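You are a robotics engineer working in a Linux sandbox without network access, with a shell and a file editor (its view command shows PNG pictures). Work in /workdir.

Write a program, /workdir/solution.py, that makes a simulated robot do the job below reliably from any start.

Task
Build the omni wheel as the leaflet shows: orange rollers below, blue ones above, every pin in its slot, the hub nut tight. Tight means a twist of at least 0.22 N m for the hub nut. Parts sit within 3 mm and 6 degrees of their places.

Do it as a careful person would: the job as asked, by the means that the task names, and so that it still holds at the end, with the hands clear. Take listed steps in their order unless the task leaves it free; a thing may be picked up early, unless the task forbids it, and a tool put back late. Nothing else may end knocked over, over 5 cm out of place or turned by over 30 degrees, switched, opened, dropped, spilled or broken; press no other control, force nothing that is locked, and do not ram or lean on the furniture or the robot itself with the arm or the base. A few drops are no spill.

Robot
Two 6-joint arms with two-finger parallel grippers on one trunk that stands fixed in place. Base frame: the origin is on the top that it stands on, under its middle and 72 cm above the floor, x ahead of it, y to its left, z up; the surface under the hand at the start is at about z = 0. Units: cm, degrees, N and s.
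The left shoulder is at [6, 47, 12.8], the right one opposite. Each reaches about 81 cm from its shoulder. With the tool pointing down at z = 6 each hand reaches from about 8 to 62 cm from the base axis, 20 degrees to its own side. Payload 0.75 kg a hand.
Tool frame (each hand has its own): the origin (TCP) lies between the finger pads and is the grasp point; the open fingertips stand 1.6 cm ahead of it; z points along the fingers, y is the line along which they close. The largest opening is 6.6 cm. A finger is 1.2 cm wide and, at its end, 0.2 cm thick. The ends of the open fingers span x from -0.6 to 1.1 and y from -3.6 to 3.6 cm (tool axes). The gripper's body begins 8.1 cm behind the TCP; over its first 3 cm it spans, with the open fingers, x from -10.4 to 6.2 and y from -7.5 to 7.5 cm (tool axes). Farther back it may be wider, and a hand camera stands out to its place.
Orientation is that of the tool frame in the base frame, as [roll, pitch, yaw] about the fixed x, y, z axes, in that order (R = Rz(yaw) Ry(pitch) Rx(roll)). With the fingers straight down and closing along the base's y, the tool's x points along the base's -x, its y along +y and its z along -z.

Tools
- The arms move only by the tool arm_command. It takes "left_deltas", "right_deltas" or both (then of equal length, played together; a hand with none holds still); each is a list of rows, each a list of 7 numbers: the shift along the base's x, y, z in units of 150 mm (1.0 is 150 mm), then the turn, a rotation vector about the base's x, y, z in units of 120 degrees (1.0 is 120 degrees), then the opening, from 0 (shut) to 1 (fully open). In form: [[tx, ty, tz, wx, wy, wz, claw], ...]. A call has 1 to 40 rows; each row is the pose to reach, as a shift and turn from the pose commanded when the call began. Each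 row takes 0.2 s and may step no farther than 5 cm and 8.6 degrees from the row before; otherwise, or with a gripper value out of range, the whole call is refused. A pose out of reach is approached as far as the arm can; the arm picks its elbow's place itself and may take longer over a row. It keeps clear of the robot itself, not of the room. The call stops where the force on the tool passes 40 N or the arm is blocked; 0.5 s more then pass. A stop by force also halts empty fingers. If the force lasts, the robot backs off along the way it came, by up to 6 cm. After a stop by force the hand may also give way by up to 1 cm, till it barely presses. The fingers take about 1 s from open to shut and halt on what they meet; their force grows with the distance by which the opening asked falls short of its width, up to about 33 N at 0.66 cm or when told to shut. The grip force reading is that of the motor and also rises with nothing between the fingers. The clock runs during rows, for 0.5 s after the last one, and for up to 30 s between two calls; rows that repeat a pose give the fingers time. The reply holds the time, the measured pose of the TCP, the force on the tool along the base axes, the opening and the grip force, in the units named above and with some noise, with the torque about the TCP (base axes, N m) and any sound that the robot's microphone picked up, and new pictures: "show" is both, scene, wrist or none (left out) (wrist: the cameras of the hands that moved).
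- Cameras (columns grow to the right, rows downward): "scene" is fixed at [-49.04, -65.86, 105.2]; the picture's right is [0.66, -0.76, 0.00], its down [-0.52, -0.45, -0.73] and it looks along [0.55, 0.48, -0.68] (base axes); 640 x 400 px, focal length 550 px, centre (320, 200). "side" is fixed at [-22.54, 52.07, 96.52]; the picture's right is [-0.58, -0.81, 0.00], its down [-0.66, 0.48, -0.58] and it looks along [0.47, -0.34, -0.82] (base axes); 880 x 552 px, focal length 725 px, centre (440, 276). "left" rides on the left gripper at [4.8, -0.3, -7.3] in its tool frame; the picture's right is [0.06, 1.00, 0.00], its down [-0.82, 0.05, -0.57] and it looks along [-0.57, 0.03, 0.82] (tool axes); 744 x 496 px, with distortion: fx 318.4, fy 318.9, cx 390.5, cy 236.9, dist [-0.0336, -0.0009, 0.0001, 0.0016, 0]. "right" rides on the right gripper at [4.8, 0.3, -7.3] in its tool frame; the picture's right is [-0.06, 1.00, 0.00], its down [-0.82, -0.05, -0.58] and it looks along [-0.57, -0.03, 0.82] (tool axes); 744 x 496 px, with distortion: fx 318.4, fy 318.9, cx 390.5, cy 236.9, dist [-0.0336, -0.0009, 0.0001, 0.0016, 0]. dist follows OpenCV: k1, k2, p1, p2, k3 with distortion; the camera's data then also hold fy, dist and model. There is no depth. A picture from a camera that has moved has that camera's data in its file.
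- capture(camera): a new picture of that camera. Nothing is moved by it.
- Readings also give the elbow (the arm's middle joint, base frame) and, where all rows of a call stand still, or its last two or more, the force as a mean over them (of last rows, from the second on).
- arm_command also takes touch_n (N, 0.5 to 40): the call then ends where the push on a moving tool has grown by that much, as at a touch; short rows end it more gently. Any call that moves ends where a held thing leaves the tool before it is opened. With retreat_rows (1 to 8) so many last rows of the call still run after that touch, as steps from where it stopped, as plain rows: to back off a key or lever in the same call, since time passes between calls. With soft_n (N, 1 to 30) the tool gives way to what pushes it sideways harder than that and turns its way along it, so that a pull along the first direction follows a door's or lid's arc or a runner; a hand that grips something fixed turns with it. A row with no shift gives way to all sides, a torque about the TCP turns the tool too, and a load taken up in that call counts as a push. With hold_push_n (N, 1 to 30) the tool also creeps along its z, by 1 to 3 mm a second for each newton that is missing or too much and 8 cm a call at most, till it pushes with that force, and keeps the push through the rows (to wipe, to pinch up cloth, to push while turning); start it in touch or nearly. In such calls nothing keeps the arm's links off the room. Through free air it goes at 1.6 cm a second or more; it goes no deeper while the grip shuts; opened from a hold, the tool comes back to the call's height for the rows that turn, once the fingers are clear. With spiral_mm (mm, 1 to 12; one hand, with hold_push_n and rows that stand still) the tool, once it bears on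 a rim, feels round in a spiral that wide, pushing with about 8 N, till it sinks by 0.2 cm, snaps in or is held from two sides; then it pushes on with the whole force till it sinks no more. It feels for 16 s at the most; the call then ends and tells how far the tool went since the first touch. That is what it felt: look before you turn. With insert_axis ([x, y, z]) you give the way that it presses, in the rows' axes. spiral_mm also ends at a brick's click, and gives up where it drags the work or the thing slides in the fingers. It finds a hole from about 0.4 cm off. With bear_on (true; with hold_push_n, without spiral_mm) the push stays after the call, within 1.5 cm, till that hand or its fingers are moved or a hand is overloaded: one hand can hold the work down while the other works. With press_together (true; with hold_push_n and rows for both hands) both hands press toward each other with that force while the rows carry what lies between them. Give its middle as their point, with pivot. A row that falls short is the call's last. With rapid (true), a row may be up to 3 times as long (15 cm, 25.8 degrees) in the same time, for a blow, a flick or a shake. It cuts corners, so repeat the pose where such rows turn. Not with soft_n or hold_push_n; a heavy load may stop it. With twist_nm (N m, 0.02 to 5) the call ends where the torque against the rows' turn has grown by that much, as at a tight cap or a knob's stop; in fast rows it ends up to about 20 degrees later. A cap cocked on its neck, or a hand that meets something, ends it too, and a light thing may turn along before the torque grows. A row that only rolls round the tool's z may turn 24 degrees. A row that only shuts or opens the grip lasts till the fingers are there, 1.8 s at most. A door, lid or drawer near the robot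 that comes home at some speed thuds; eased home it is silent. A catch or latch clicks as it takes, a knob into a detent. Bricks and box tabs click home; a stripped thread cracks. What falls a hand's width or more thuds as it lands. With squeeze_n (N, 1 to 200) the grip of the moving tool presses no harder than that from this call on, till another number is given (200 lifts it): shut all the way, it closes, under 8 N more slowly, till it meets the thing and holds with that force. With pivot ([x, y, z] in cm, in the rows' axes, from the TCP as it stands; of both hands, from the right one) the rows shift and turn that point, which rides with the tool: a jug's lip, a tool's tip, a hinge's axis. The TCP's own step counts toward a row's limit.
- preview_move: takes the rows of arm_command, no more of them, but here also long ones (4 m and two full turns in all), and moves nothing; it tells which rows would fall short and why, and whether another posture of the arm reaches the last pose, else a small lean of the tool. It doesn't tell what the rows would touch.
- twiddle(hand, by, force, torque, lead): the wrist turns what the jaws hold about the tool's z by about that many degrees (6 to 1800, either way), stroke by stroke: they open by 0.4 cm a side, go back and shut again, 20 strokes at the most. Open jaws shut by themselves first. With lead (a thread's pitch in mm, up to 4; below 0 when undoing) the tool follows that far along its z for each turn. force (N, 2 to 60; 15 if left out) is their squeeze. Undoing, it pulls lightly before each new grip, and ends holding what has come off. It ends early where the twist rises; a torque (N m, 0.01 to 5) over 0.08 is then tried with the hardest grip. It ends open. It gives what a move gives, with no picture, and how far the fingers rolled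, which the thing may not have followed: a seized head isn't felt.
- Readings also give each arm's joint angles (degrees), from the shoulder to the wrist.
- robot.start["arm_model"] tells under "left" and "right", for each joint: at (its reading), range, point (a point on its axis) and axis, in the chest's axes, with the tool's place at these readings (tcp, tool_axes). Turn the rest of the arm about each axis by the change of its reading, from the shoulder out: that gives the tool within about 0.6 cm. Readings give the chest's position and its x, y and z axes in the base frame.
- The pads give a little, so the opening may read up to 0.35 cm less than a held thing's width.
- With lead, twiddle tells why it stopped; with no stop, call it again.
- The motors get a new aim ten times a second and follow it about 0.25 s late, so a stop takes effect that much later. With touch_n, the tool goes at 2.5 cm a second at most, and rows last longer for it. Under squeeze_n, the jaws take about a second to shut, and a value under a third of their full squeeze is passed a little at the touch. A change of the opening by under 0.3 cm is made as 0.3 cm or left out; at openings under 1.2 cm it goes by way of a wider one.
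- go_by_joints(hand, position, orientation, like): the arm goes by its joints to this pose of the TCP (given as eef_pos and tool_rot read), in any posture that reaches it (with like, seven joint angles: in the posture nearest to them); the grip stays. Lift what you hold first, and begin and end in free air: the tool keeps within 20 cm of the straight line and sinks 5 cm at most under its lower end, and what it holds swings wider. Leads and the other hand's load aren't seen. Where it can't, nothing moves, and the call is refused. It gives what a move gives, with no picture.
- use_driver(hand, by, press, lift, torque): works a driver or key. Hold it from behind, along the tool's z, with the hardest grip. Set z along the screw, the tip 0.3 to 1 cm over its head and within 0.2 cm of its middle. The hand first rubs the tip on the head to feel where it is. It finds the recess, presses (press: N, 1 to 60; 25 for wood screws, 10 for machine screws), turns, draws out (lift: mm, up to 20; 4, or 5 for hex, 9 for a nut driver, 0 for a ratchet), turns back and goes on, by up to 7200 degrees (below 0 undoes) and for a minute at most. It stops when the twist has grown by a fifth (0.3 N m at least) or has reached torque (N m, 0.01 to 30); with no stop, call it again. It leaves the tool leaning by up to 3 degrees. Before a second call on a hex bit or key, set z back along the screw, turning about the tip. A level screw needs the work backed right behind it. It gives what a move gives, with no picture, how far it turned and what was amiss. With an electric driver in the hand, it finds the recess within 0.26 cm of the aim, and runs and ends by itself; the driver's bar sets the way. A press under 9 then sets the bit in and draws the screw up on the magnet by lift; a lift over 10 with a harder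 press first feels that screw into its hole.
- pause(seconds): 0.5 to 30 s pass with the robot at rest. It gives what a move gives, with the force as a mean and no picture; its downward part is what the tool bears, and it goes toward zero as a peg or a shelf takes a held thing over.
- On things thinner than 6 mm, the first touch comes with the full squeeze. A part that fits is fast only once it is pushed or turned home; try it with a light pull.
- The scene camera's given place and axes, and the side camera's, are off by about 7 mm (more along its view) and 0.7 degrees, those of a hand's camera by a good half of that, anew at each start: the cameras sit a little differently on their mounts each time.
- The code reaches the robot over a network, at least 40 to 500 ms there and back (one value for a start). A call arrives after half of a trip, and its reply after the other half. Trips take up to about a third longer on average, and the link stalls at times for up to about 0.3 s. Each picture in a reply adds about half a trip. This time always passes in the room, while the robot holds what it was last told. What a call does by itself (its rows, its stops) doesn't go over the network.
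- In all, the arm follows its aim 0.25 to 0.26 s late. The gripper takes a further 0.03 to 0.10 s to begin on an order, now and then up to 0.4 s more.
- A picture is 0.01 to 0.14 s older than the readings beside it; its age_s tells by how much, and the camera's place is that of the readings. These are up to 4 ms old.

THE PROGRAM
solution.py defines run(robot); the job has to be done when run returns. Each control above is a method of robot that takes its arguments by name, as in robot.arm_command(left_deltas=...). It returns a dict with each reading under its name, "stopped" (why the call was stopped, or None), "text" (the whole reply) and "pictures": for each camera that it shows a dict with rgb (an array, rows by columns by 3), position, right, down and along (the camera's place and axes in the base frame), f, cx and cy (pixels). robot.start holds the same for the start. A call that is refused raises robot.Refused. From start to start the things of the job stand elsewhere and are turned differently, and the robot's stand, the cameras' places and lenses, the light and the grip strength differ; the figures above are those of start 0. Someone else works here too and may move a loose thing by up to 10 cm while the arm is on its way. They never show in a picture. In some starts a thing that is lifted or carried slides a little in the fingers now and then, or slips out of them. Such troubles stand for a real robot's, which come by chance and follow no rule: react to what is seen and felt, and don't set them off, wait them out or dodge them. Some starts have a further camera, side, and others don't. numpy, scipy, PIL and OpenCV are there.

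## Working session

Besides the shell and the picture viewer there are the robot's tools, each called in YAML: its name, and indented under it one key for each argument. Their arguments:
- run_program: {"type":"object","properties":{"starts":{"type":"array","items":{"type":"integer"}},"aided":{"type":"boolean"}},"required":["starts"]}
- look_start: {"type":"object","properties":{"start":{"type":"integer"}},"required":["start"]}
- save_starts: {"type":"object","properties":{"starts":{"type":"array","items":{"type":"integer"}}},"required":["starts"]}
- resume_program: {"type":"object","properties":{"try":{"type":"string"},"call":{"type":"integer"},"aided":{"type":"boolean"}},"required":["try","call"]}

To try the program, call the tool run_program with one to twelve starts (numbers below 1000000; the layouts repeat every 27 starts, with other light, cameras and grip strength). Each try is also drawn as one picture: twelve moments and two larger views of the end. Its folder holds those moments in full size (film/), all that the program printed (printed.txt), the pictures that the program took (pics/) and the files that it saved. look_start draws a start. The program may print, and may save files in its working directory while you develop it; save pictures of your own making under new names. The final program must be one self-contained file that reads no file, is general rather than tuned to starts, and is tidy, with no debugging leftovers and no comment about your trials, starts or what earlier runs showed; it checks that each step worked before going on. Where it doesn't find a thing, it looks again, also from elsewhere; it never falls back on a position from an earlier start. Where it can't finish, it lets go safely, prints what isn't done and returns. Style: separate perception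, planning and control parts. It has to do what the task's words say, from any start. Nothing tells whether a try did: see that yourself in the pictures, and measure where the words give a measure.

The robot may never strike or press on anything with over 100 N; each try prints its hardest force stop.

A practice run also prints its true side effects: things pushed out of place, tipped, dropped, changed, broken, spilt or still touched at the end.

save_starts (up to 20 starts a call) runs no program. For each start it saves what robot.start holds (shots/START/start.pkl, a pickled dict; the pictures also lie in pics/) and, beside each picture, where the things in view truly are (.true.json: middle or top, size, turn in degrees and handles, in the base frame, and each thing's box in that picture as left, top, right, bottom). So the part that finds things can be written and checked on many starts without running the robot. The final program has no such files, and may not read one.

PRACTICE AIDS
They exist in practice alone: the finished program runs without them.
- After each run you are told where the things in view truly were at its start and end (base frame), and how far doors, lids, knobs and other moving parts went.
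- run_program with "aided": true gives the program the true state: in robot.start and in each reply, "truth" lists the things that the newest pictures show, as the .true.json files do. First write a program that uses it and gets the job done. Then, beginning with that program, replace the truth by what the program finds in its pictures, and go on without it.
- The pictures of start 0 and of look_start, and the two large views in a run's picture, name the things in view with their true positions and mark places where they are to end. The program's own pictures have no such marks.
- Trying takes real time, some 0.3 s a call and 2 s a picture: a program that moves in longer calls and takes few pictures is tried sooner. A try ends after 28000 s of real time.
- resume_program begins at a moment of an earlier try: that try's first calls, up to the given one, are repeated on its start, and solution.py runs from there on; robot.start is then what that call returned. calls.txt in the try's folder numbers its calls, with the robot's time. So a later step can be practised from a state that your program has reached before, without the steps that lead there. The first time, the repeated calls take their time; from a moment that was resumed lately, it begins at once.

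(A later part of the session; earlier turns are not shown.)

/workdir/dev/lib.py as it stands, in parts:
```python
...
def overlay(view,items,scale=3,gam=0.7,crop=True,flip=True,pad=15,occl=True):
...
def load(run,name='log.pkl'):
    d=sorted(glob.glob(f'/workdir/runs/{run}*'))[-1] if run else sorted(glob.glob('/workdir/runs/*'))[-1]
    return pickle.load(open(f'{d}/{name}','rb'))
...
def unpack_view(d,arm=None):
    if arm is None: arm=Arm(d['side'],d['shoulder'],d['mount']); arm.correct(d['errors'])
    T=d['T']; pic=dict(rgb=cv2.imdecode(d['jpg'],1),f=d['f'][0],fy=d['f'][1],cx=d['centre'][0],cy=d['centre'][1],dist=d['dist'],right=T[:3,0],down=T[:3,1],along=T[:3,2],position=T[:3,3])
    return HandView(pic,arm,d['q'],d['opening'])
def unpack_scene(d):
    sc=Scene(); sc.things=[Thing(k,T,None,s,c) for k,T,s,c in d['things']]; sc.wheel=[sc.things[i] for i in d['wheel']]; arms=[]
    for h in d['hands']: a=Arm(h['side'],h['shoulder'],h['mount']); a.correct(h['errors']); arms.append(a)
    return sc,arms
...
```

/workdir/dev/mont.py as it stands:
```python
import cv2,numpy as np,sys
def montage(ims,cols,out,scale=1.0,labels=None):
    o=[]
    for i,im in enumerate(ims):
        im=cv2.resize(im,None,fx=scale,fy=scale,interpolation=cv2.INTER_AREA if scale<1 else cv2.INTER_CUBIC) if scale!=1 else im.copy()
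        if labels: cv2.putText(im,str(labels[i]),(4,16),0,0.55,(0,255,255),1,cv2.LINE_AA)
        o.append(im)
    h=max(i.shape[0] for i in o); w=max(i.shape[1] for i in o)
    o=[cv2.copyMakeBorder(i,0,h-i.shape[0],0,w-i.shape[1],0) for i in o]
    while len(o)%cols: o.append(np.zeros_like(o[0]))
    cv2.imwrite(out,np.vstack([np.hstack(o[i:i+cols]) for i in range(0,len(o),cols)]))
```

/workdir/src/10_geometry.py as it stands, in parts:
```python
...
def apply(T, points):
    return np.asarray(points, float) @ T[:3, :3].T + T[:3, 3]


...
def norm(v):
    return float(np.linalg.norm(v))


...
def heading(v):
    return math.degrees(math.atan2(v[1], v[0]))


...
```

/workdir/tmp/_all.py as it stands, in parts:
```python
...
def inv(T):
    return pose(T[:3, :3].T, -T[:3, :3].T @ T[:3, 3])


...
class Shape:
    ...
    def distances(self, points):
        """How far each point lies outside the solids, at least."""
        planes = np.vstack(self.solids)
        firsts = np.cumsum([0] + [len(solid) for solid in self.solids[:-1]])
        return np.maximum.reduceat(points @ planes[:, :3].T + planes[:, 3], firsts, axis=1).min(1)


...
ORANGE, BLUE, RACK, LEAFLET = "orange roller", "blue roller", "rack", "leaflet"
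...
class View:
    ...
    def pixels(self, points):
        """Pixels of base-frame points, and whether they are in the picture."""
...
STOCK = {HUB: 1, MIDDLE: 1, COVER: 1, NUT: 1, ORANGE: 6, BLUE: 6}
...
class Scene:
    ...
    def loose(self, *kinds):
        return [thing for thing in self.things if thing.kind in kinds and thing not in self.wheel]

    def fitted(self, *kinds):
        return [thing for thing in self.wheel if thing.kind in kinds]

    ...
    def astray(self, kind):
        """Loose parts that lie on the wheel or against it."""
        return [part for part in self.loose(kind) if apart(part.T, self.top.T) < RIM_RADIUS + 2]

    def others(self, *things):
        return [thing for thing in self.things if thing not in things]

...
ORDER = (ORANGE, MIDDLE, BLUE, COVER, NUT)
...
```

run_program:
  starts: [9,10,11,13,14,15,16,18]
  aided: true

```text
start 9: the program ran to its end; ended at 462 s after 173 calls; force stops 0; side effects: none; picture: runs/022_start9/film.png
truly, at the start (base frame, cm): wheel hub middle [18.7, 8.6, 3.9], turned -33.0 degrees; middle plate middle [27.9, 50.3, 2.2], turned -139.0 degrees; cover plate middle [15.2, -27.5, 1.1], turned -93.0 degrees; roller middle [46.9, 27.5, 1.1], turned -158.0 degrees; roller middle [30.8, 21.4, 1.4], turned 113.0 degrees; roller middle [39.5, 26.7, 1.6], turned 180.0 degrees; roller middle [43.7, 44.8, 1.1], turned 164.0 degrees; roller middle [8.6, 33.3, 1.1], turned -122.0 degrees; roller middle [34.0, 38.5, 1.1], turned 0.0 degrees; roller middle [46.2, 0.5, 1.1], turned -129.0 degrees; roller middle [27.5, -31.4, 1.1], turned -162.0 degrees; roller middle [27.9, -25.5, 1.1], turned -2.0 degrees; roller middle [13.1, -6.8, 1.1], turned 62.0 degrees; roller middle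 [15.8, -16.0, 1.1], turned -179.0 degrees; roller middle [36.7, -22.3, 1.1], turned 87.0 degrees; hub nut middle [37.2, 3.1, 1.0], turned -140.0 degrees
truly, at the end (base frame, cm): wheel hub middle [18.8, 8.4, 3.9], turned -32.0 degrees; middle plate middle [27.9, 50.3, 2.2], turned -139.0 degrees; cover plate middle [15.2, -27.5, 1.1], turned -93.0 degrees; roller middle [23.2, 5.7, 1.5], turned -122.0 degrees; roller middle [18.7, 3.3, 1.4], turned 179.0 degrees; roller middle [14.5, 11.2, 1.3], turned -122.0 degrees; roller middle [19.0, 13.5, 1.4], turned 178.0 degrees; roller middle [7.9, 34.0, 1.2], turned -121.0 degrees; roller middle [23.4, 10.8, 1.5], turned -61.0 degrees; roller middle [46.2, 0.5, 1.1], turned -129.0 degrees; roller middle [27.5, -31.4, 1.1], turned -162.0 degrees; roller middle [27.9, -25.5, 1.1], turned -2.0 degrees; roller middle [13.0, -6.7, 1.2], turned 64.0 degrees; roller middle [15.8, -16.0, 1.1], turned -179.0 degrees; roller middle [36.7, -22.3, 1.1], turned 87.0 degrees; hub nut middle [37.2, 3.1, 1.0], turned -140.0 degrees
15 -0.14]
[168 433]    #57 refit orange sup 0.97 n 104 moved [ 0.    0.1  -0.04 -0.    0.36 -0.2 ]
[168 433]   RESULT True [-0.02  0.06 -0.07  0.   -0.   -0.07]
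[168 433] SETBACK no hand can take the orange roller
[169 437] SETBACK no hand can take the orange roller
[170 440] SETBACK no hand can take the orange roller
[171 443] SETBACK no hand can take the orange roller
[172 446] SETBACK no hand can take the orange roller
[172 446] SETBACK no hand can take the orange roller
[172 446] SETBACK no hand can take the orange roller
[172 446] SETBACK no hand can take the orange roller
[172 446] SETBACK no hand can take the orange roller
[172 446] SETBACK no hand can take the orange roller
[172 446] SETBACK no hand can take the orange roller
[172 446] SETBACK no hand can take the orange roller
Not done, as no hand can take the orange roller: fitting the orange roller, fitting the middle plate, fitting the blue roller, fitting the cover plate, fitting the hub nut, tightening the nut.
real 543
============================================================================================================================================================================================================================================================================================================================================================================================================================================================================================================================================================================================================================================================================================================================================================================================================================================================================================================================================================================================================================================================================================================================================================================================================================================================================================================================================================================================================================================================================================================================================================

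start 10: the program ran to its end; ended at 658 s after 288 calls; force stops 0; side effects: none; picture: runs/022_start10/film.png
truly, at the start (base frame, cm): wheel hub middle [33.3, 9.9, 4.0], turned 94.0 degrees; middle plate middle [27.9, 54.8, 2.2], turned 42.0 degrees; cover plate middle [22.9, -35.8, 1.1], turned 136.0 degrees; roller middle [19.2, -3.3, 1.1], turned 72.0 degrees; roller middle [45.3, 20.8, 1.1], turned 100.0 degrees; roller middle [11.9, 19.4, 1.1], turned 14.0 degrees; roller middle [19.5, 12.6, 1.1], turned 6.0 degrees; roller middle [13.9, 27.2, 1.1], turned 169.0 degrees; roller middle [28.9, 39.8, 1.1], turned -93.0 degrees; roller middle [46.9, -1.7, 1.1], turned 36.0 degrees; roller middle [18.2, 3.8, 1.1], turned -29.0 degrees; roller middle [16.1, -10.1, 1.1], turned -5.0 degrees; roller middle [45.7, 5.4, 1.1], turned -93.0 degrees; roller middle [28.1, -16.5, 1.5], turned -158.0 degrees; roller middle [46.8, 12.4, 1.1], turned -169.0 degrees; hub nut middle [48.8, -17.3, 0.8], turned -59.0 degrees
truly, at the end (base frame, cm): wheel hub middle [33.3, 10.3, 4.0], turned 94.0 degrees; middle plate middle [33.3, 10.3, 3.9], turned 35.0 degrees; cover plate middle [22.9, -35.8, 1.1], turned 136.0 degrees; roller middle [33.7, 5.2, 1.5], turned 4.0 degrees; roller middle [37.5, 13.2, 1.5], turned 124.0 degrees; roller middle [29.0, 7.3, 1.5], turned -56.0 degrees; roller middle [38.0, 8.1, 1.5], turned 65.0 degrees; roller middle [28.6, 12.4, 1.5], turned -116.0 degrees; roller middle [32.9, 15.4, 1.5], turned -176.0 degrees; roller middle [36.3, 6.1, 4.0], turned 35.0 degrees; roller middle [28.2, 9.9, 4.0], turned -85.0 degrees; roller middle [31.1, 5.7, 4.0], turned -25.0 degrees; roller middle [35.6, 14.9, 4.0],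 turned -25.0 degrees; roller middle [38.5, 10.7, 4.0], turned -85.0 degrees; roller middle [51.2, 8.9, 1.2], turned -91.0 degrees; hub nut middle [48.8, -17.3, 0.8], turned -59.0 degrees
84 633]    #129 wheel middle sup 0.62 n 508 moved [-0.01 -0.02  0.   -0.05  0.04  0.02]
[284 633]    #130 refit blue r sup 0.95 n 111 moved [ 0.05 -0.03  0.09  0.   -0.36  0.24]
[284 633]   RESULT True [ 0.07 -0.03  0.09  0.   -0.42  0.22]
[284 633] SETBACK no hand can take the blue roller
[285 636] SETBACK no hand can take the blue roller
[286 640] SETBACK no hand can take the blue roller
[287 644] SETBACK no hand can take the blue roller
[287 644] SETBACK no hand can take the blue roller
[287 644] SETBACK no hand can take the blue roller
[287 644] SETBACK no hand can take the blue roller
[287 644] SETBACK no hand can take the blue roller
[287 644] SETBACK no hand can take the blue roller
[287 644] SETBACK no hand can take the blue roller
[287 644] SETBACK no hand can take the blue roller
[287 644] SETBACK no hand can take the blue roller
Not done, as no hand can take the blue roller: fitting the blue roller, fitting the cover plate, fitting the hub nut, tightening the nut.
real 797
=============================================================================================================================================================================================================================================================================================================================================================================================================================================================================================================================================================================================================================================================================================================================================================================================================================================================================================================================================================================================================================================================================================================================================================================================================================================================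===============================================================================================================================================================================================================================================================================================

start 11: the program ran to its end; ended at 377 s after 160 calls; force stops 0; side effects: none; picture: runs/022_start11/film.png
truly, at the start (base frame, cm): wheel hub middle [31.2, 0.2, 4.0], turned 91.0 degrees; middle plate middle [34.2, 36.6, 2.2], turned -75.0 degrees; cover plate middle [33.3, -50.9, 1.1], turned 35.0 degrees; roller middle [44.8, -1.6, 1.1], turned -40.0 degrees; roller middle [10.1, 6.2, 1.1], turned 160.0 degrees; roller middle [46.0, 11.3, 1.1], turned -164.0 degrees; roller middle [30.3, 23.9, 1.5], turned 10.0 degrees; roller middle [41.0, 22.4, 1.1], turned 86.0 degrees; roller middle [16.3, -3.6, 1.1], turned -74.0 degrees; roller middle [11.8, -14.8, 1.1], turned 5.0 degrees; roller middle [18.1, 8.5, 1.1], turned -158.0 degrees; roller middle [45.9, -23.0, 1.1], turned 45.0 degrees; roller middle [27.1, -10.0, 1.3], turned -131.0 degrees; roller middle [46.5, -15.9, 1.2], turned 46.0 degrees; roller middle [54.0, -44.7, 1.1], turned 96.0 degrees; hub nut middle [61.7, -33.6, 0.8], turned 128.0 degrees
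truly, at the end (base frame, cm): wheel hub middle [31.2, 0.2, 4.0], turned 91.0 degrees; middle plate middle [34.2, 36.6, 2.2], turned -75.0 degrees; cover plate middle [33.3, -50.9, 1.1], turned 35.0 degrees; roller middle [35.7, -2.3, 1.5], turned -120.0 degrees; roller middle [26.7, 2.7, 1.5], turned -119.0 degrees; roller middle [26.8, -2.4, 1.5], turned -60.0 degrees; roller middle [30.3, 6.7, 1.7], turned 148.0 degrees; roller middle [35.6, 2.8, 1.5], turned 120.0 degrees; roller middle [31.2, -4.9, 1.5], turned 1.0 degrees; roller middle [11.8, -14.8, 1.1], turned 5.0 degrees; roller middle [18.1, 8.5, 1.1], turned -158.0 degrees; roller middle [45.9, -23.0, 1.1], turned 45.0 degrees; roller middle [27.1, -10.0, 1.3], turned -131.0 degrees; roller middle [46.5, -15.9, 1.2], turned 46.0 degrees; roller middle [54.0, -44.7, 1.1], turned 96.0 degrees; hub nut middle [61.7, -33.6, 0.8], turned 128.0 degrees
it orange sup 0.89 n 105 moved [-0.03  0.09  0.02 -0.    1.24 -0.67]
[159 370]   RESULT True [-0.03  0.09  0.02  0.    1.24 -0.67]
[159 370]    #122 refit orange sup 0.77 n 125 moved [ 0.04  0.08  0.14 -0.01 -5.18  2.69]
[159 370]   RESULT True [ 0.04  0.08  0.14  0.   -5.17  2.7 ]
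[159 370]    #123 refit orange sup 0.80 n 109 moved [ 0.02  0.1  -0.08  0.   -0.09 -0.58]
[159 370]   RESULT True [ 0.02  0.1  -0.08  0.   -0.09 -0.58]
[159 370]    #124 refit orange sup 0.77 n 134 moved [ 0.01  0.01  0.04 -0.    0.15 -0.37]
[159 370]   RESULT True [-0.05  0.25  0.3   0.   -6.82  2.51]
[159 370]    #125 refit orange sup 0.91 n 62 moved [ 0.02  0.03  0.01  0.    0.33 -0.89]
[159 370]   RESULT True [  0.73  -1.34  -0.23   0.   -32.82 -34.12]
[159 370] SETBACK no hand can take the orange roller
Not done, as no hand can take the orange roller: fitting the orange roller, fitting the middle plate, fitting the blue roller, fitting the cover plate, fitting the hub nut, tightening the nut.
real 495
============================================================================================================================================================================================================================================================================================================================================================================================================================================================================================================================================================================================================================================================================================================================================================================================================================================================================================================================================================================================================================================================================================================================================================================================================================================================================================================================================================================================================================================================================================================================================================

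start 13: the program ran to its end; ended at 721 s after 311 calls; force stops 0; side effects: none; picture: runs/022_start13/film.png
truly, at the start (base frame, cm): wheel hub middle [31.1, -12.1, 4.0], turned -87.0 degrees; middle plate middle [15.5, 24.4, 2.2], turned -87.0 degrees; cover plate middle [25.1, -52.4, 1.1], turned 58.0 degrees; roller middle [46.7, 2.7, 1.1], turned -25.0 degrees; roller middle [12.4, -17.2, 1.1], turned -153.0 degrees; roller middle [49.7, 15.9, 1.1], turned -79.0 degrees; roller middle [15.7, -8.6, 1.1], turned -45.0 degrees; roller middle [11.0, 1.9, 1.1], turned 118.0 degrees; roller middle [42.7, -6.1, 1.2], turned -168.0 degrees; roller middle [37.9, -26.3, 1.5], turned 3.0 degrees; roller middle [19.6, -24.7, 1.1], turned 169.0 degrees; roller middle [8.6, -24.4, 1.1], turned -112.0 degrees; roller middle [46.3, -36.4, 1.1], turned -64.0 degrees; roller middle [39.5, -55.4, 1.1], turned 102.0 degrees; roller middle [26.2, -34.1, 1.8], turned 116.0 degrees; hub nut middle [46.4, -15.7, 0.8], turned -40.0 degrees
truly, at the end (base frame, cm): wheel hub middle [31.1, -12.0, 4.0], turned -87.0 degrees; middle plate middle [31.1, -12.0, 3.9], turned 34.0 degrees; cover plate middle [25.1, -52.4, 1.1], turned 58.0 degrees; roller middle [26.5, -9.8, 1.5], turned -117.0 degrees; roller middle [35.4, -9.2, 1.5], turned 123.0 degrees; roller middle [30.8, -6.9, 1.5], turned 3.0 degrees; roller middle [35.7, -14.3, 1.5], turned -117.0 degrees; roller middle [26.9, -14.9, 1.5], turned 123.0 degrees; roller middle [31.5, -17.1, 1.5], turned -177.0 degrees; roller middle [28.3, -7.7, 4.0], turned -146.0 degrees; roller middle [26.0, -12.3, 4.0], turned 93.0 degrees; roller middle [34.0, -16.2, 4.0], turned -146.0 degrees; roller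 middle [28.9, -16.6, 4.0], turned -27.0 degrees; roller middle [36.2, -11.6, 4.0], turned -87.0 degrees; roller middle [26.2, -34.1, 1.8], turned 116.0 degrees; hub nut middle [46.4, -15.7, 0.8], turned -40.0 degrees
08 693]    #115 wheel middle sup 0.70 n 484 moved [-0.    0.   -0.01  0.11  0.05 -0.06]
[308 693]    #116 refit blue r sup 0.91 n 116 moved [ 0.02  0.01  0.11  0.   -0.6   0.1 ]
[308 693]   RESULT True [ 0.02  0.01  0.1   0.   -0.55  0.16]
[308 693] SETBACK no hand can take the blue roller
[309 697] SETBACK no hand can take the blue roller
[310 701] SETBACK no hand can take the blue roller
[310 701] SETBACK no hand can take the blue roller
[310 701] SETBACK no hand can take the blue roller
[310 701] SETBACK no hand can take the blue roller
[310 701] SETBACK no hand can take the blue roller
[310 701] SETBACK no hand can take the blue roller
[310 701] SETBACK no hand can take the blue roller
[310 701] SETBACK no hand can take the blue roller
[310 701] SETBACK no hand can take the blue roller
[310 701] SETBACK no hand can take the blue roller
Not done, as no hand can take the blue roller: fitting the blue roller, fitting the cover plate, fitting the hub nut, tightening the nut.
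real 833
============================================================================================================================================================================================================================================================================================================================================================================================================================================================================================================================================================================================================================================================================================================================================================================================================================================================================================================================================================================================================================================================================================================================================================================================================================================================================================================================================================================================================================================================================================================================================================

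start 14: the program ran to its end; ended at 317 s after 134 calls; force stops 0; side effects: none; picture: runs/022_start14/film.png
truly, at the start (base frame, cm): wheel hub middle [31.9, -6.0, 4.0], turned 20.0 degrees; middle plate middle [25.9, 38.6, 2.2], turned 176.0 degrees; cover plate middle [28.5, -45.7, 1.1], turned 16.0 degrees; roller middle [47.0, 10.0, 1.1], turned 99.0 degrees; roller middle [33.9, 6.0, 1.4], turned -91.0 degrees; roller middle [6.7, 8.4, 1.1], turned -163.0 degrees; roller middle [43.6, -10.4, 1.1], turned 119.0 degrees; roller middle [15.6, -2.9, 1.1], turned -177.0 degrees; roller middle [49.8, 23.3, 1.1], turned 26.0 degrees; roller middle [39.3, -19.6, 1.5], turned -137.0 degrees; roller middle [46.8, -3.7, 1.1], turned 90.0 degrees; roller middle [47.9, -30.8, 1.1], turned 9.0 degrees; roller middle [7.9, -14.8, 1.1], turned 117.0 degrees; roller middle [50.1, -49.0, 1.1], turned -48.0 degrees; roller middle [47.1, -21.5, 1.1], turned 4.0 degrees; hub nut middle [62.0, -38.2, 0.8], turned 103.0 degrees
truly, at the end (base frame, cm): wheel hub middle [32.0, -6.0, 4.0], turned 20.0 degrees; middle plate middle [25.9, 38.6, 2.2], turned 176.0 degrees; cover plate middle [28.5, -45.7, 1.1], turned 16.0 degrees; roller middle [28.4, -7.1, 2.1], turned 37.0 degrees; roller middle [28.1, -2.7, 1.5], turned -130.0 degrees; roller middle [6.7, 8.4, 1.1], turned -163.0 degrees; roller middle [35.9, -9.2, 1.5], turned 50.0 degrees; roller middle [31.1, -11.1, 1.5], turned 170.0 degrees; roller middle [32.9, -1.0, 1.5], turned -10.0 degrees; roller middle [39.3, -19.6, 1.5], turned -137.0 degrees; roller middle [46.8, -3.7, 1.1], turned 90.0 degrees; roller middle [47.9, -30.8, 1.1], turned 9.0 degrees; roller middle [7.9, -14.8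, 1.1], turned 117.0 degrees; roller middle [50.1, -49.0, 1.1], turned -48.0 degrees; roller middle [47.1, -21.5, 1.1], turned 4.0 degrees; hub nut middle [62.0, -38.2, 0.8], turned 103.0 degrees
it orange sup 0.91 n 110 moved [ 0.02  0.08 -0.01 -0.   -1.91  0.21]
[133 312]   RESULT True [ 0.02  0.08 -0.01  0.   -1.91  0.21]
[133 312]    #99 refit orange sup 0.90 n 110 moved [-0.01  0.07 -0.02 -0.    0.75 -0.38]
[133 312]   RESULT True [-0.01  0.07 -0.02  0.    0.75 -0.38]
[133 312]    #100 refit orange sup 0.89 n 128 moved [-0.05  0.09  0.01  0.    1.08 -0.48]
[133 312]   RESULT True [-0.05  0.09  0.01  0.    1.08 -0.48]
[133 312]    #101 refit orange sup 0.91 n 105 moved [ 0.03 -0.01  0.   -0.   -1.38 -0.28]
[133 312]   RESULT True [ 0.03 -0.01  0.    0.   -1.38 -0.28]
[133 312]    #102 refit orange sup 0.85 n 161 moved [ 0.01  0.   -0.03 -0.    0.04  0.14]
[133 312]   RESULT True [ -0.12   1.46   0.33   0.    39.75 -72.92]
[133 312] SETBACK no hand can take the orange roller
Not done, as no hand can take the orange roller: fitting the orange roller, fitting the middle plate, fitting the blue roller, fitting the cover plate, fitting the hub nut, tightening the nut.
real 436
=====================================================================================================================================================================================================================================================================================================================================================================================================================================================================================================================================================================================================================================================================================================================================================================================================================================================================================================================================================================================================================================================================================================================================================================================================================================================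=======================================================================================================================================================================================================================================================================================================

start 15: the program ran to its end; ended at 803 s after 343 calls; force stops 0; side effects: none; picture: runs/022_start15/film.png
truly, at the start (base frame, cm): wheel hub middle [32.6, -10.3, 4.0], turned -83.0 degrees; middle plate middle [15.9, 30.5, 2.2], turned -61.0 degrees; cover plate middle [21.6, -56.8, 1.1], turned -68.0 degrees; roller middle [35.7, -0.3, 1.3], turned -172.0 degrees; roller middle [5.7, 14.2, 1.1], turned 41.0 degrees; roller middle [16.9, -3.4, 1.1], turned -73.0 degrees; roller middle [13.1, 9.9, 1.1], turned 13.0 degrees; roller middle [47.6, 21.1, 1.1], turned -116.0 degrees; roller middle [46.0, 5.2, 1.1], turned 7.0 degrees; roller middle [50.6, -39.7, 1.1], turned 159.0 degrees; roller middle [46.3, -17.3, 1.1], turned -161.0 degrees; roller middle [11.4, -10.9, 1.1], turned 35.0 degrees; roller middle [17.1, -31.4, 1.1], turned -139.0 degrees; roller middle [51.3, -53.1, 1.1], turned 87.0 degrees; roller middle [44.3, -26.7, 1.1], turned 160.0 degrees; hub nut middle [35.7, -42.8, 0.8], turned 51.0 degrees
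truly, at the end (base frame, cm): wheel hub middle [32.5, -10.2, 4.0], turned -82.0 degrees; middle plate middle [32.5, -10.2, 3.9], turned -22.0 degrees; cover plate middle [21.6, -56.8, 1.1], turned -68.0 degrees; roller middle [33.2, -15.3, 1.5], turned -172.0 degrees; roller middle [31.9, -5.1, 1.5], turned 8.0 degrees; roller middle [28.4, -13.3, 1.5], turned -52.0 degrees; roller middle [37.3, -12.1, 1.5], turned 68.0 degrees; roller middle [36.6, -7.1, 1.5], turned -52.0 degrees; roller middle [27.8, -8.3, 1.5], turned 68.0 degrees; roller middle [30.5, -14.9, 4.0], turned 158.0 degrees; roller middle [29.5, -6.1, 4.0], turned -142.0 degrees; roller middle [27.5, -10.8, 4.0], turned 98.0 degrees; roller middle [37.6, -9.5, 4.0], turned -83.0 degrees; roller middle [35.7, -14.3, 4.0], turned 37.0 degrees; roller middle [36.1, -26.3, 1.5], turned 179.0 degrees; hub nut middle [35.7, -42.8, 0.8], turned 51.0 degrees
39 774]    #144 wheel middle sup 0.72 n 574 moved [-0.03  0.04 -0.03  0.03  0.07  0.09]
[339 774]    #145 refit blue r sup 0.82 n 134 moved [-0.16 -0.    0.17 -0.    1.54  0.95]
[339 774]   RESULT True [-0.13 -0.    0.2   0.    1.48  0.86]
[339 774] SETBACK no hand can take the blue roller
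[340 778] SETBACK no hand can take the blue roller
[341 782] SETBACK no hand can take the blue roller
[342 786] SETBACK no hand can take the blue roller
[342 786] SETBACK no hand can take the blue roller
[342 786] SETBACK no hand can take the blue roller
[342 786] SETBACK no hand can take the blue roller
[342 786] SETBACK no hand can take the blue roller
[342 786] SETBACK no hand can take the blue roller
[342 786] SETBACK no hand can take the blue roller
[342 786] SETBACK no hand can take the blue roller
[342 786] SETBACK no hand can take the blue roller
Not done, as no hand can take the blue roller: fitting the blue roller, fitting the cover plate, fitting the hub nut, tightening the nut.
real 911
============================================================================================================================================================================================================================================================================================================================================================================================================================================================================================================================================================================================================================================================================================================================================================================================================================================================================================================================================================================================================================================================================================================================================================================================================================================================================================================================================================================================================================================================================================================================================================

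start 16: the program ran to its end; ended at 999 s after 296 calls; force stops 0; side effects: none; picture: runs/022_start16/film.png
truly, at the start (base frame, cm): wheel hub middle [39.0, -3.0, 4.0], turned -105.0 degrees; middle plate middle [33.2, 45.4, 2.2], turned 116.0 degrees; cover plate middle [23.8, -41.5, 1.1], turned 180.0 degrees; roller middle [14.9, 4.4, 1.1], turned 64.0 degrees; roller middle [45.7, 15.0, 1.1], turned -165.0 degrees; roller middle [17.9, 23.2, 1.1], turned -42.0 degrees; roller middle [20.9, 31.3, 1.1], turned 179.0 degrees; roller middle [43.0, 33.1, 1.1], turned 146.0 degrees; roller middle [26.1, 2.0, 1.3], turned -172.0 degrees; roller middle [58.1, -24.3, 1.1], turned 42.0 degrees; roller middle [45.5, -20.0, 1.1], turned -124.0 degrees; roller middle [15.5, -28.5, 1.1], turned -111.0 degrees; roller middle [32.4, -27.1, 1.6], turned 43.0 degrees; roller middle [45.1, -26.7, 1.1], turned 92.0 degrees; roller middle [7.8, -11.4, 1.1], turned -150.0 degrees; hub nut middle [47.7, -33.8, 0.8], turned -145.0 degrees
truly, at the end (base frame, cm): wheel hub middle [39.0, -3.1, 4.0], turned -106.0 degrees; middle plate middle [34.1, -1.0, 6.0], turned 22.0 degrees; cover plate middle [23.8, -41.5, 1.1], turned 180.0 degrees; roller middle [42.6, -6.7, 1.5], turned 44.0 degrees; roller middle [44.0, -1.8, 1.5], turned 104.0 degrees; roller middle [35.5, 0.6, 1.5], turned 44.0 degrees; roller middle [40.4, 1.8, 1.5], turned 164.0 degrees; roller middle [34.1, -4.4, 1.5], turned 104.0 degrees; roller middle [37.6, -8.0, 1.5], turned 164.0 degrees; roller middle [58.1, -24.3, 1.1], turned 42.0 degrees; roller middle [45.5, -20.0, 1.1], turned -124.0 degrees; roller middle [15.5, -28.5, 1.1], turned -111.0 degrees; roller middle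 [32.4, -27.1, 1.6], turned 43.0 degrees; roller middle [45.1, -26.7, 1.1], turned 92.0 degrees; roller middle [7.8, -11.4, 1.1], turned -150.0 degrees; hub nut middle [47.7, -33.8, 0.8], turned -145.0 degrees
eel isn't to be seen
[283 968] CARRY middle plate [56.82 53.18  2.65] left lean 19.0 cost 3.89 seat [38.99 -2.9   1.77]
[285 972]    #101 wheel hub sup 0.27 n 607 moved [ 0.09 -0.09  0.07  0.25 -0.    0.57]
[287 976]    #102 wheel hub sup 0.29 n 586 moved [ 0.03 -0.39 -0.03 -0.47  0.96 -0.97]
[289 982]    #103 wheel hub sup 0.40 n 614 moved [ 0.07 -0.04  0.12 -0.21 -0.49 -0.05]
[289 982] SETBACK the wheel isn't to be seen
[289 982] CARRY middle plate [56.82 53.18  2.65] left lean 19.0 cost 3.89 seat [38.99 -2.9   1.77]
[291 985]    #104 wheel hub sup 0.28 n 600 moved [ 0.08 -0.1  -0.01  0.68  0.14  0.49]
[293 989]    #105 wheel hub sup 0.31 n 579 moved [ 0.01 -0.12 -0.01 -0.15  1.01 -0.78]
[295 995]    #106 wheel hub sup 0.40 n 607 moved [ 0.12 -0.05  0.1  -0.08 -0.43 -0.2 ]
[295 995] SETBACK the wheel isn't to be seen
Not done, as the wheel isn't to be seen: fitting the middle plate, fitting the blue roller, fitting the cover plate, fitting the hub nut, tightening the nut.
real 1194
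============================================================================================================================================================================================================================================================================================================================================================================================================================================================================================================================================================================================================================================================================================================================================================================================================================================================================================================================================================================================================================================================================================================================================================================================================================================================================================================================================================================================================================================================================================================================================================

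start 18: the program ran to its end; ended at 682 s after 275 calls; force stops 0; side effects: none; picture: runs/022_start18/film.png
truly, at the start (base frame, cm): wheel hub middle [31.1, -2.6, 4.0], turned -90.0 degrees; middle plate middle [24.2, 41.3, 2.2], turned 11.0 degrees; cover plate middle [25.0, -42.9, 1.1], turned -145.0 degrees; roller middle [36.0, 39.0, 1.1], turned 63.0 degrees; roller middle [43.4, 7.2, 1.1], turned -47.0 degrees; roller middle [19.7, 0.9, 1.1], turned 19.0 degrees; roller middle [43.4, 31.0, 1.1], turned -105.0 degrees; roller middle [45.9, -1.1, 1.1], turned 143.0 degrees; roller middle [6.4, 8.4, 1.1], turned 156.0 degrees; roller middle [23.3, -15.0, 1.4], turned 180.0 degrees; roller middle [43.0, -24.7, 1.1], turned -71.0 degrees; roller middle [16.3, -20.8, 1.1], turned -77.0 degrees; roller middle [58.0, -25.9, 1.1], turned 127.0 degrees; roller middle [46.5, -13.0, 1.1], turned -12.0 degrees; roller middle [51.5, -19.5, 1.1], turned -53.0 degrees; hub nut middle [41.0, -33.1, 0.8], turned -34.0 degrees
truly, at the end (base frame, cm): wheel hub middle [31.2, -2.6, 4.0], turned -90.0 degrees; middle plate middle [31.2, -2.5, 3.9], turned 90.0 degrees; cover plate middle [25.0, -42.9, 1.1], turned -145.0 degrees; roller middle [35.6, 0.0, 1.5], turned -59.0 degrees; roller middle [31.2, -7.7, 1.5], turned 0.0 degrees; roller middle [35.6, -5.1, 1.5], turned 60.0 degrees; roller middle [26.7, 0.0, 1.5], turned -120.0 degrees; roller middle [26.7, -5.2, 1.5], turned 120.0 degrees; roller middle [31.2, 2.6, 1.5], turned 180.0 degrees; roller middle [23.4, -15.0, 1.4], turned 180.0 degrees; roller middle [26.1, -2.4, 4.0], turned -90.0 degrees; roller middle [33.7, -7.0, 4.0], turned -150.0 degrees; roller middle [36.4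, -2.5, 4.0], turned 89.0 degrees; roller middle [28.6, -6.9, 4.0], turned -30.0 degrees; roller middle [34.5, -16.5, 2.3], turned 78.0 degrees; hub nut middle [41.0, -33.1, 0.8], turned -34.0 degrees
   #128 refit blue r sup 0.93 n 114 moved [ 0.07  0.02 -0.05  0.    0.86 -0.31]
[269 638]   RESULT True [ 0.07  0.02 -0.05  0.    0.86 -0.31]
[269 638] CARRY blue roller [ 23.75 -15.07   1.25] right lean 0.0 cost 19.0 [20.    9.    1.25] None
[271 648]    #129 refit blue r sup 0.84 n 164 moved [ 0.08  0.18 -0.09  0.02 14.04 -6.24]
[271 648] SETBACK the blue roller can't be taken as planned
[272 650] SETBACK no hand can take the blue roller
[273 656] SETBACK no hand can take the blue roller
[274 660] SETBACK no hand can take the blue roller
[274 660] SETBACK no hand can take the blue roller
[274 660] SETBACK no hand can take the blue roller
[274 660] SETBACK no hand can take the blue roller
[274 660] SETBACK no hand can take the blue roller
[274 660] SETBACK no hand can take the blue roller
[274 660] SETBACK no hand can take the blue roller
Not done, as no hand can take the blue roller: fitting the blue roller, fitting the cover plate, fitting the hub nut, tightening the nut.
real 792
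============================================================================================================================================================================================================================================================================================================================================================================================================================================================================================================================================================================================================================================================================================================================================================================================================================================================================================================================================================================================================================================================================================================================================================================================================================================================================================================================================================================================================================================================================================================================================================
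```

```bash
cd /workdir && dev/brief.sh 022 | sed -E 's/(<\[[0-9 ]+\] !no hand can take [a-z]+ roller>[ +]*){3,}/<NOHAND xN>/g' | cut -c1-1900
```

```text
022_start10  <[31 81] scene {'hub': 1, 'mid': 1, 'cov': 1, 'ora': 6, 'blu': 6, 'rac': 4, >  | 31:ora[19, -3]r c1  <[42 137] DROP orange roller call 3 row 6 of 8 at [34.28 4.39 3.84]>  <[43 138] !orange roller slipped> ~+ | 48:ora[45, 21]l c1 hd+ | 65:ora[12, 19]l c1  <[72 202] DROP orange roller call 1 row 13 of 13 at [28.76 7.38 9.47]>  <[73 204] !orange roller slipped> +++ | 77:ora[29, 40]l c1 hd+ | 93:ora[20, 13]l c1 hd+ | 109:ora[14, 27]l c2  <[116 291] DROP orange roller call 1 row 6 of 13 at [24.54 16.35 8.53]>  <[117 292] !orange roller slipped> ++++++++++ | 122:ora[21, 19]l c6 hd+ | 138:mid[28, 55]l c0 ++++++hgg+ | 158:blu[18, 4]l c1  <[167 393] DROP blue roller call 2 row 4 of 11 at [35.62 14.58 7.55]>  <[168 394] !blue roller slipped> ~+ | 172:blu[36, 15]l c4 hd+ | 190:blu[46, 5]l c1 ~hd+ | 208:blu[47, 12]l c2  <[215 495] DROP blue roller call 1 row 12 of 14 at [38.8 10.33 11.84]>  <[216 496] !blue roller slipped> ++++ | 221:blu[16, -10]r c2 hd+ | 239:blu[47, -2]r c8 h <[250 566] DROP blue roller call 3 row 1 of 7 at [36.49 5.61 5.47]> d+ | 255:blu[28, -16]r c21 relay ~ | 267:blu[17, -6]l c1 hd+ <NOHAND xN><Not done, as no hand can take blue roller: fitting blue roller, fitting cov>  <real 797> 
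022_start11  <[31 77] scene {'hub': 1, 'mid': 1, 'cov': 1, 'ora': 6, 'blu': 6, 'rac': 4, >  | 31:ora[41, 22]l c1  <[38 121] DROP orange roller call 0 row 1 of 6 at [40.94 22.32 3.47]>  <[39 122] !orange roller slipped> s | 42:ora[16, -3]r c1 hd+ | 59:ora[42, 22]l c1 hd+ | 78:ora[46, 11]l c1 hd+ | 93:ora[45, -2]r c2 hd+ | 110:ora[10, 6]l c10 hd+ | 127:ora[31, 24]l c27 relay  <[135 324] DROP orange roller call 1 row 8 of 16 at [24.03 1.98 8.37]>  <[136 325] !orange roller slipped> ++++++ <NOHAND xN><Not done, as no hand can take orange roller: fitting orange roller, fitting>  <real 495> 
022_start13 s <[33 107] scene {'hub': 1, 'mid': 1, 'cov': 1, 'ora': 6, 'blu': 6, 'rac': 4,>  | 33:ora[42, -6]r c1 hd+ | 50:ora[12, -17]r c1 hd+ | 68:ora[16, -8]r c1 hd+ | 88:ora[49, 16]l c2 hd+ | 106:ora[46, 3]l c4  <[116 284] DROP orange roller call 3 row 5 of 8 at [26.23 -9.61 3.9 ]> hd+ | 125:ora[11, 2]r c7 ~ <[134 317] DROP orange roller call 1 row 1 of 13 at [15.95 -0.56 7.48]>  <[135 318] !orange roller slipped> ~s | 139:ora[11, 2]r c10 hhd+ | 160:mid[15, 25]l c11 ++++++ <[174 392] DROP middle plate call 3 row 4 of 8 at [ 30.89 -11.73 13.31]>  <[175 393] !middle plate slipped> ~+ | 180:blu[39, -55]r c1  <[187 442] DROP blue roller call 1 row 16 of 20 at [ 34.15 -16.4 11.67]>  <[188 443] !blue roller slipped> + | 191:blu[35, -19]r c21 relay  | 202:blu[17, 0]r c1 hd+ | 218:blu[9, -24]r c1  <[226 534] DROP blue roller call 1 row 18 of 18 at [ 34.3 -16.25 11.88]>  <[227 535] !blue roller slipped> ++ | 230:blu[20, -25]r c1 hd+ | 248:blu[46, -36]r c1 hd+ | 264:blu[38, -26]r c7  <[270 617] !fingers didn't get hold of blue roller>  | 271:blu[38, -26]r c19 relay  <[277 633] DROP blue roller call 0 row 3 of 6 at [ 37.94 -25.52 5.51]>  <[278 635] !blue roller slipped> s | 281:blu[38, -26]r c21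 relay  | 292:blu[17, 0]r c1 hd+ <NOHAND xN><Not done, as no hand can take blue roller: fitting blue roller, fitting cov>  <real 833> 
022_start14  <[31 79] scene {'hub': 1, 'mid': 1, 'cov': 1, 'ora': 6, 'blu': 6, 'rac': 4, >  | 31:ora[44, -11]r c1 hd+ | 49:ora[34, 6]l c1 hd+ | 65:ora[50, 23]l c1 hd+ | 81:ora[16, -3]r c1 hd+ | 100:ora[47, 10]l c4  <[108 269] DROP orange roller call 1 row 17 of 19 at [27.53 -7.64 9.62]>  <[109 270] !orange roller slipped> +++++ <NOHAND xN><Not done, as no hand can take orange roller: fitting orange roller, fitting>  <real 436> 
022_start15  <[30 73] scene {'hub': 1, 'mid': 1, 'cov': 1, 'ora': 6, 'blu': 6, 'rac': 4, >  | 30:ora[17, -3]r c1  <[39 125] DROP orange roller call 1 row 6 of 19 at [ 20.46 -14.46 10.29]>  <[40 126] !orange roller slipped> s | 49:ora[36, 0]r c1 hd+ | 65:ora[18, -7]r c1  <[67 181] !orange roller moved> + | 70:ora[47, 21]l c2  <[78 210] DROP orange roller call 1 row 11 of 23 at [34.1 5.45 10.57]>  <[79 212] !orange roller slipped> ~s | 83:ora[13, 10]r c2 hd+ | 100:ora[5, 14]l c2  <[109 285] DROP orange roller call 1 row 18 of 20 at [27.06 -8.22 10. ]>  <[110 286] !orange roller slipped> +++ | 114:ora[28, -8]r c2 hd+ | 129:ora[45, 6]l c2 hd+ | 148:ora[60, 21]l c6 hd+ | 165:ora[14, 0]r c6 hd+ | 182:mid[15, 31]l c9 ++++++ <[192 457] DROP middle plate call 1 row 6 of 20 at [31.07 15.63 13.99]>  <[193 458] !middle plate slipped> s | 196:mid[26, 22]l c6 ++++++ <[205 485] DROP middle plate call 1 row 6 of 19 at [34.04 8.68 13.45]>  <[206 487] !middle plate slipped> ~s | 210:mid[30, 15]l c6 ++++++hgg+ | 233:blu[11, -11]r c1  <[244 573] DROP blue roller call 2 row 6 of 11 at [ 27.92 -10.88 6.83]>  <[245 574] !blue roller slipped> ~+ | 249:blu[44, -26]r c2  <[256 603] DROP blue roller call 1 row 8 of 19 at [ 33.55 -17.83 11.01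]>  <[257 604] !blue roller slipped> +++ | 264:blu[51, -52]r c1  <[271 643] DROP blue roller call 1 row 12 of 24 at [ 44.79 -25.36 10.58]>  <[272 644] !blue roller slipped> s | 275:blu[45, -31]r c1 hd+ | 291:blu[17, -31]r c3 hd+ | 306:blu[46, -16]r c4 hd+ | 322:blu[50, -39]r c4 hd+ <NOHAND xN><Not done, as no hand can take blue roller: fitting blue roller, fitting cov>  <real 911> 
022_start16  <[31 81] scene {'hub': 1, 'mid': 1, 'cov': 1, 'ora': 6, 'blu': 6, 'rac': 4, >  | 31:ora[18, 23]l c1 hd+ | 46:ora[43, 33]l c1  <[55 163] DROP orange roller call 2 row 5 of 10 at [40.3 2.15 5.02]>  <[57 166] STOPPED arm_command stopped in row 4 (left hand): held thing left >  <[57 166] !orange roller slipped> ~++ | 62:ora[40, 2]l c4  <[73 211] DROP orange roller call 2 row 6 of 11 at [33.32 -4.11 4.44]>  <[74 213] !orange roller slipped> ~++ | 79:ora[15, 4]r c1  <[86 245] DROP orange roller call 1 row 4 of 18 at [20.43 -0.64 9.87]>  <[87 247] !orange roller slipped> ~s | 92:ora[26, 2]r c1 hdhd+ | 116:ora[21, 31]l c2 hd+ | 134:ora[15, 4]r c3 hd+ | 150:ora[45, 15]l c8 hd+ | 170:mid[33, 46]l c5 ++++++ <[179 446] DROP middle plate call 1 row 7 of 28 at [32.38 29.41 12.44]>  <[180 448] !middle plate slipped> s | 183:mid[34, 38]l c5 ++++++ <[194 480] DROP middle plate call 2 row 11 of 15 at [38.91 -2.98 13.57]>  <[195 481] !middle plate slipped> ssssssssssssssss <[238 836] !no middle plate is to be seen>  | 240:mid[57, 53]l c4  <[247 889] !wheel isn't to be seen>  | 247:mid[57, 53]l c4  <[253 903] !wheel isn't to be seen>  | 253:mid[57, 53]l c4  <[259 916] !wheel isn't to be seen>  | 259:mid[57, 53]l c4  <[265 929] !wheel isn't to be seen>  | 265:mid[57, 53]l c4  <[271 942] !wheel isn't to be seen>  | 271:mid[57, 53]l c4  <[277 955] !wheel isn't to be seen>  | 277:mid[57, 53]l c4  <[283 968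] !wheel isn't to be seen>  | 283:mid[57, 53]l c4  <[289 982] !wheel isn't to be seen>  | 289:mid[57, 53]l c4  <[295 995] !wheel isn't to be seen>  <Not done, as wheel isn't to be seen: fitting middle plate, fitting blue rol>  <real 1194> 
022_start18  <[31 76] scene {'hub': 1, 'mid': 1, 'cov': 1, 'ora': 6, 'blu': 6, 'rac': 4, >  | 31:ora[20, 1]r c1  <[39 126] DROP orange roller call 1 row 10 of 15 at [31.23 -8.03 9.87]>  <[40 127] !orange roller slipped> + | 45:ora[26, -8]r c2 hd+ | 60:ora[44, 7]l c1  <[69 190] DROP orange roller call 1 row 4 of 9 at [33.68 3.53 8.79]>  <[70 191] !orange roller slipped> ~+ | 75:ora[36, 38]l c1 hd+ | 93:ora[44, 31]l c1 hd+ | 109:ora[46, -1]r c4  <[120 304] DROP orange roller call 3 row 1 of 7 at [26.74 -5.28 4.39]>  <[121 305] !orange roller slipped> ++++ | 124:ora[7, 8]l c7 hd+ | 140:ora[43, 0]r c8 hd+ | 159:mid[25, 41]l c2 ++++++ <[172 415] DROP middle plate call 3 row 6 of 7 at [31.76 -1.64 12.56]>  <[173 416] !middle plate slipped> + | 177:blu[17, -21]r c1 hd+ | 193:blu[43, -25]r c1 hd+ | 208:blu[47, -13]r c2 hd+ | 224:blu[58, -26]r c2 hd+ | 242:blu[52, -20]r c4  <[249 594] DROP blue roller call 1 row 10 of 25 at [ 33.75 -15.99 10.98]>  <[250 596] !blue roller slipped> ++++ | 253:blu[46, -15]r c7  <[261 623] DROP blue roller call 1 row 8 of 23 at [ 31.89 -16.39 10.6 ]>  <[262 624] !blue roller slipped> ++++++++++++ | 269:blu[24, -15]r c19 relay  <[271 648] !blue roller can't be taken as planned>  <NOHAND xN><Not done, as no hand can take blue roller: fitting blue roller, fitting cov>  <real 792> 
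022_start9  <[31 83] scene {'hub': 1, 'mid': 1, 'cov': 1, 'ora': 6, 'blu': 6, 'rac': 4, >  | 31:ora[44, 45]l c1 hd+ | 47:ora[47, 28]l c2 hd+ | 63:ora[31, 22]l c3 hd+ | 78:ora[9, 33]l c19  <[85 235] DROP orange roller call 1 row 1 of 23 at [ 8.3 28.51 9.18]>  <[86 236] !orange roller slipped> s | 89:ora[9, 34]l c22  <[95 269] DROP orange roller call 0 row 4 of 6 at [ 8.06 32.36 4.52]>  <[96 271] !orange roller slipped> s | 99:ora[34, 39]l c18 relay  | 110:ora[20, -6]l c1 ~hd+ | 127:ora[40, 27]l c21 relay  <[136 366] DROP orange roller call 2 row 2 of 10 at [19.59 -6.24 3.55]>  <[137 368] !orange roller slipped> ~++++ | 141:ora[16, -6]l c21 relay  | 152:ora[20, -6]l c1 hd+ <NOHAND xN><Not done, as no hand can take orange roller: fitting orange roller, fitting>  <real 543> 
```

```bash
cd /workdir && cat > dev/t41.py <<'EOF'
exec(open('/workdir/dev/lib.py').read())
# for each run: the view in which the stuck part shows largest
ims=[];labs=[]
for run in sys.argv[1:]:
    L=load(run); d=L['scenes'][-1]; sc,arms=unpack_scene(d)
    kind=[k for k in ORDER if len(sc.fitted(k))<STOCK[k]][0]
    part=(sc.astray(kind) or sc.loose(kind))[0]
    views=[v for s in L['scenes'] for v in s['views']]+[f['view'] for f in L['fits']]
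    if sc.astray(kind): views=[f['view'] for f in L['fits']][-30:]
    def size(v):
        T=v['T']; p=apply(inv(T),part.T[:3,3]); return p[2] if p[2]>3 and abs(p[0]/p[2])<0.9 and -0.6<p[1]/p[2]<0.25 else 1e3
    v=unpack_view(min(views[::-1],key=size)); uv=v.pixels(part.T[None,:3,3])[0][0]; r=int(8*v.f[0]/norm(v.eye-part.T[:3,3]))
    im=overlay(v,[part]+[t for t in sc.things if t.kind==RACK],3,crop=False,flip=False); c=(uv*3).astype(int); r*=3
    im=cv2.copyMakeBorder(im,r,r,r,r,0)[c[1]:c[1]+2*r,c[0]:c[0]+2*r][::-1,::-1]
    ims.append(cv2.resize(im,(400,400),interpolation=cv2.INTER_AREA)); labs.append(run)
    print(run,kind,part.T[:3,3],'axis',part.T[:3,0],[ (t.kind,apply(inv(t.T),part.T[:3,3]),round(heading((inv(t.T)@part.T)[:3,0]))) for t in sc.others(part) if t.shape.distances(apply(inv(t.T),part.T[None,:3,3]))[0]<3])
montage(ims,4,'/workdir/tmp/a.png',1.0,labs)
EOF
python3 dev/t41.py 022_start9 022_start10 022_start11 022_start13 022_start14 022_start15 022_start18
```

```text
022_start9 orange roller [ 7.91 33.98  1.25] axis [0.51 0.86 0.  ] []
022_start10 blue roller [51.77  8.81  0.73] axis [ 0.06  1.   -0.05] [('leaflet', array([-0.64, -0.19,  0.34]), -179)]
022_start11 orange roller [31.06 -4.82  1.95] axis [0.99 0.05 0.12] [('hub', array([-2.49, -4.23,  1.54]), -27)]
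022_start13 blue roller [ 26.24 -34.62   1.25] axis [-0.4   0.92 -0.  ] [('rack', array([-4.4 , -0.63,  1.26]), 115)]
022_start14 orange roller [28.7  -7.34  1.89] axis [-0.62 -0.46 -0.64] [('hub', array([-3.69,  0.12,  1.63]), -163), ('orange roller', array([3.14, 3.2 , 0.36]), -13), ('orange roller', array([-3.26,  3.41,  0.36]), -133)]
022_start15 blue roller [ 36.27 -25.74   1.28] axis [-0.97 -0.03 -0.22] [('rack', array([ 4.33, -0.84,  1.39]), -179)]
022_start18 blue roller [ 23.69 -15.25   1.16] axis [-0.97  0.02 -0.24] [('hub', array([-13.1 ,  -6.98,   1.08]), 149), ('rack', array([-8.58,  0.42,  1.14]), 178), ('middle plate', array([-13.1 ,  -6.98,  -0.42]), 149)]
```

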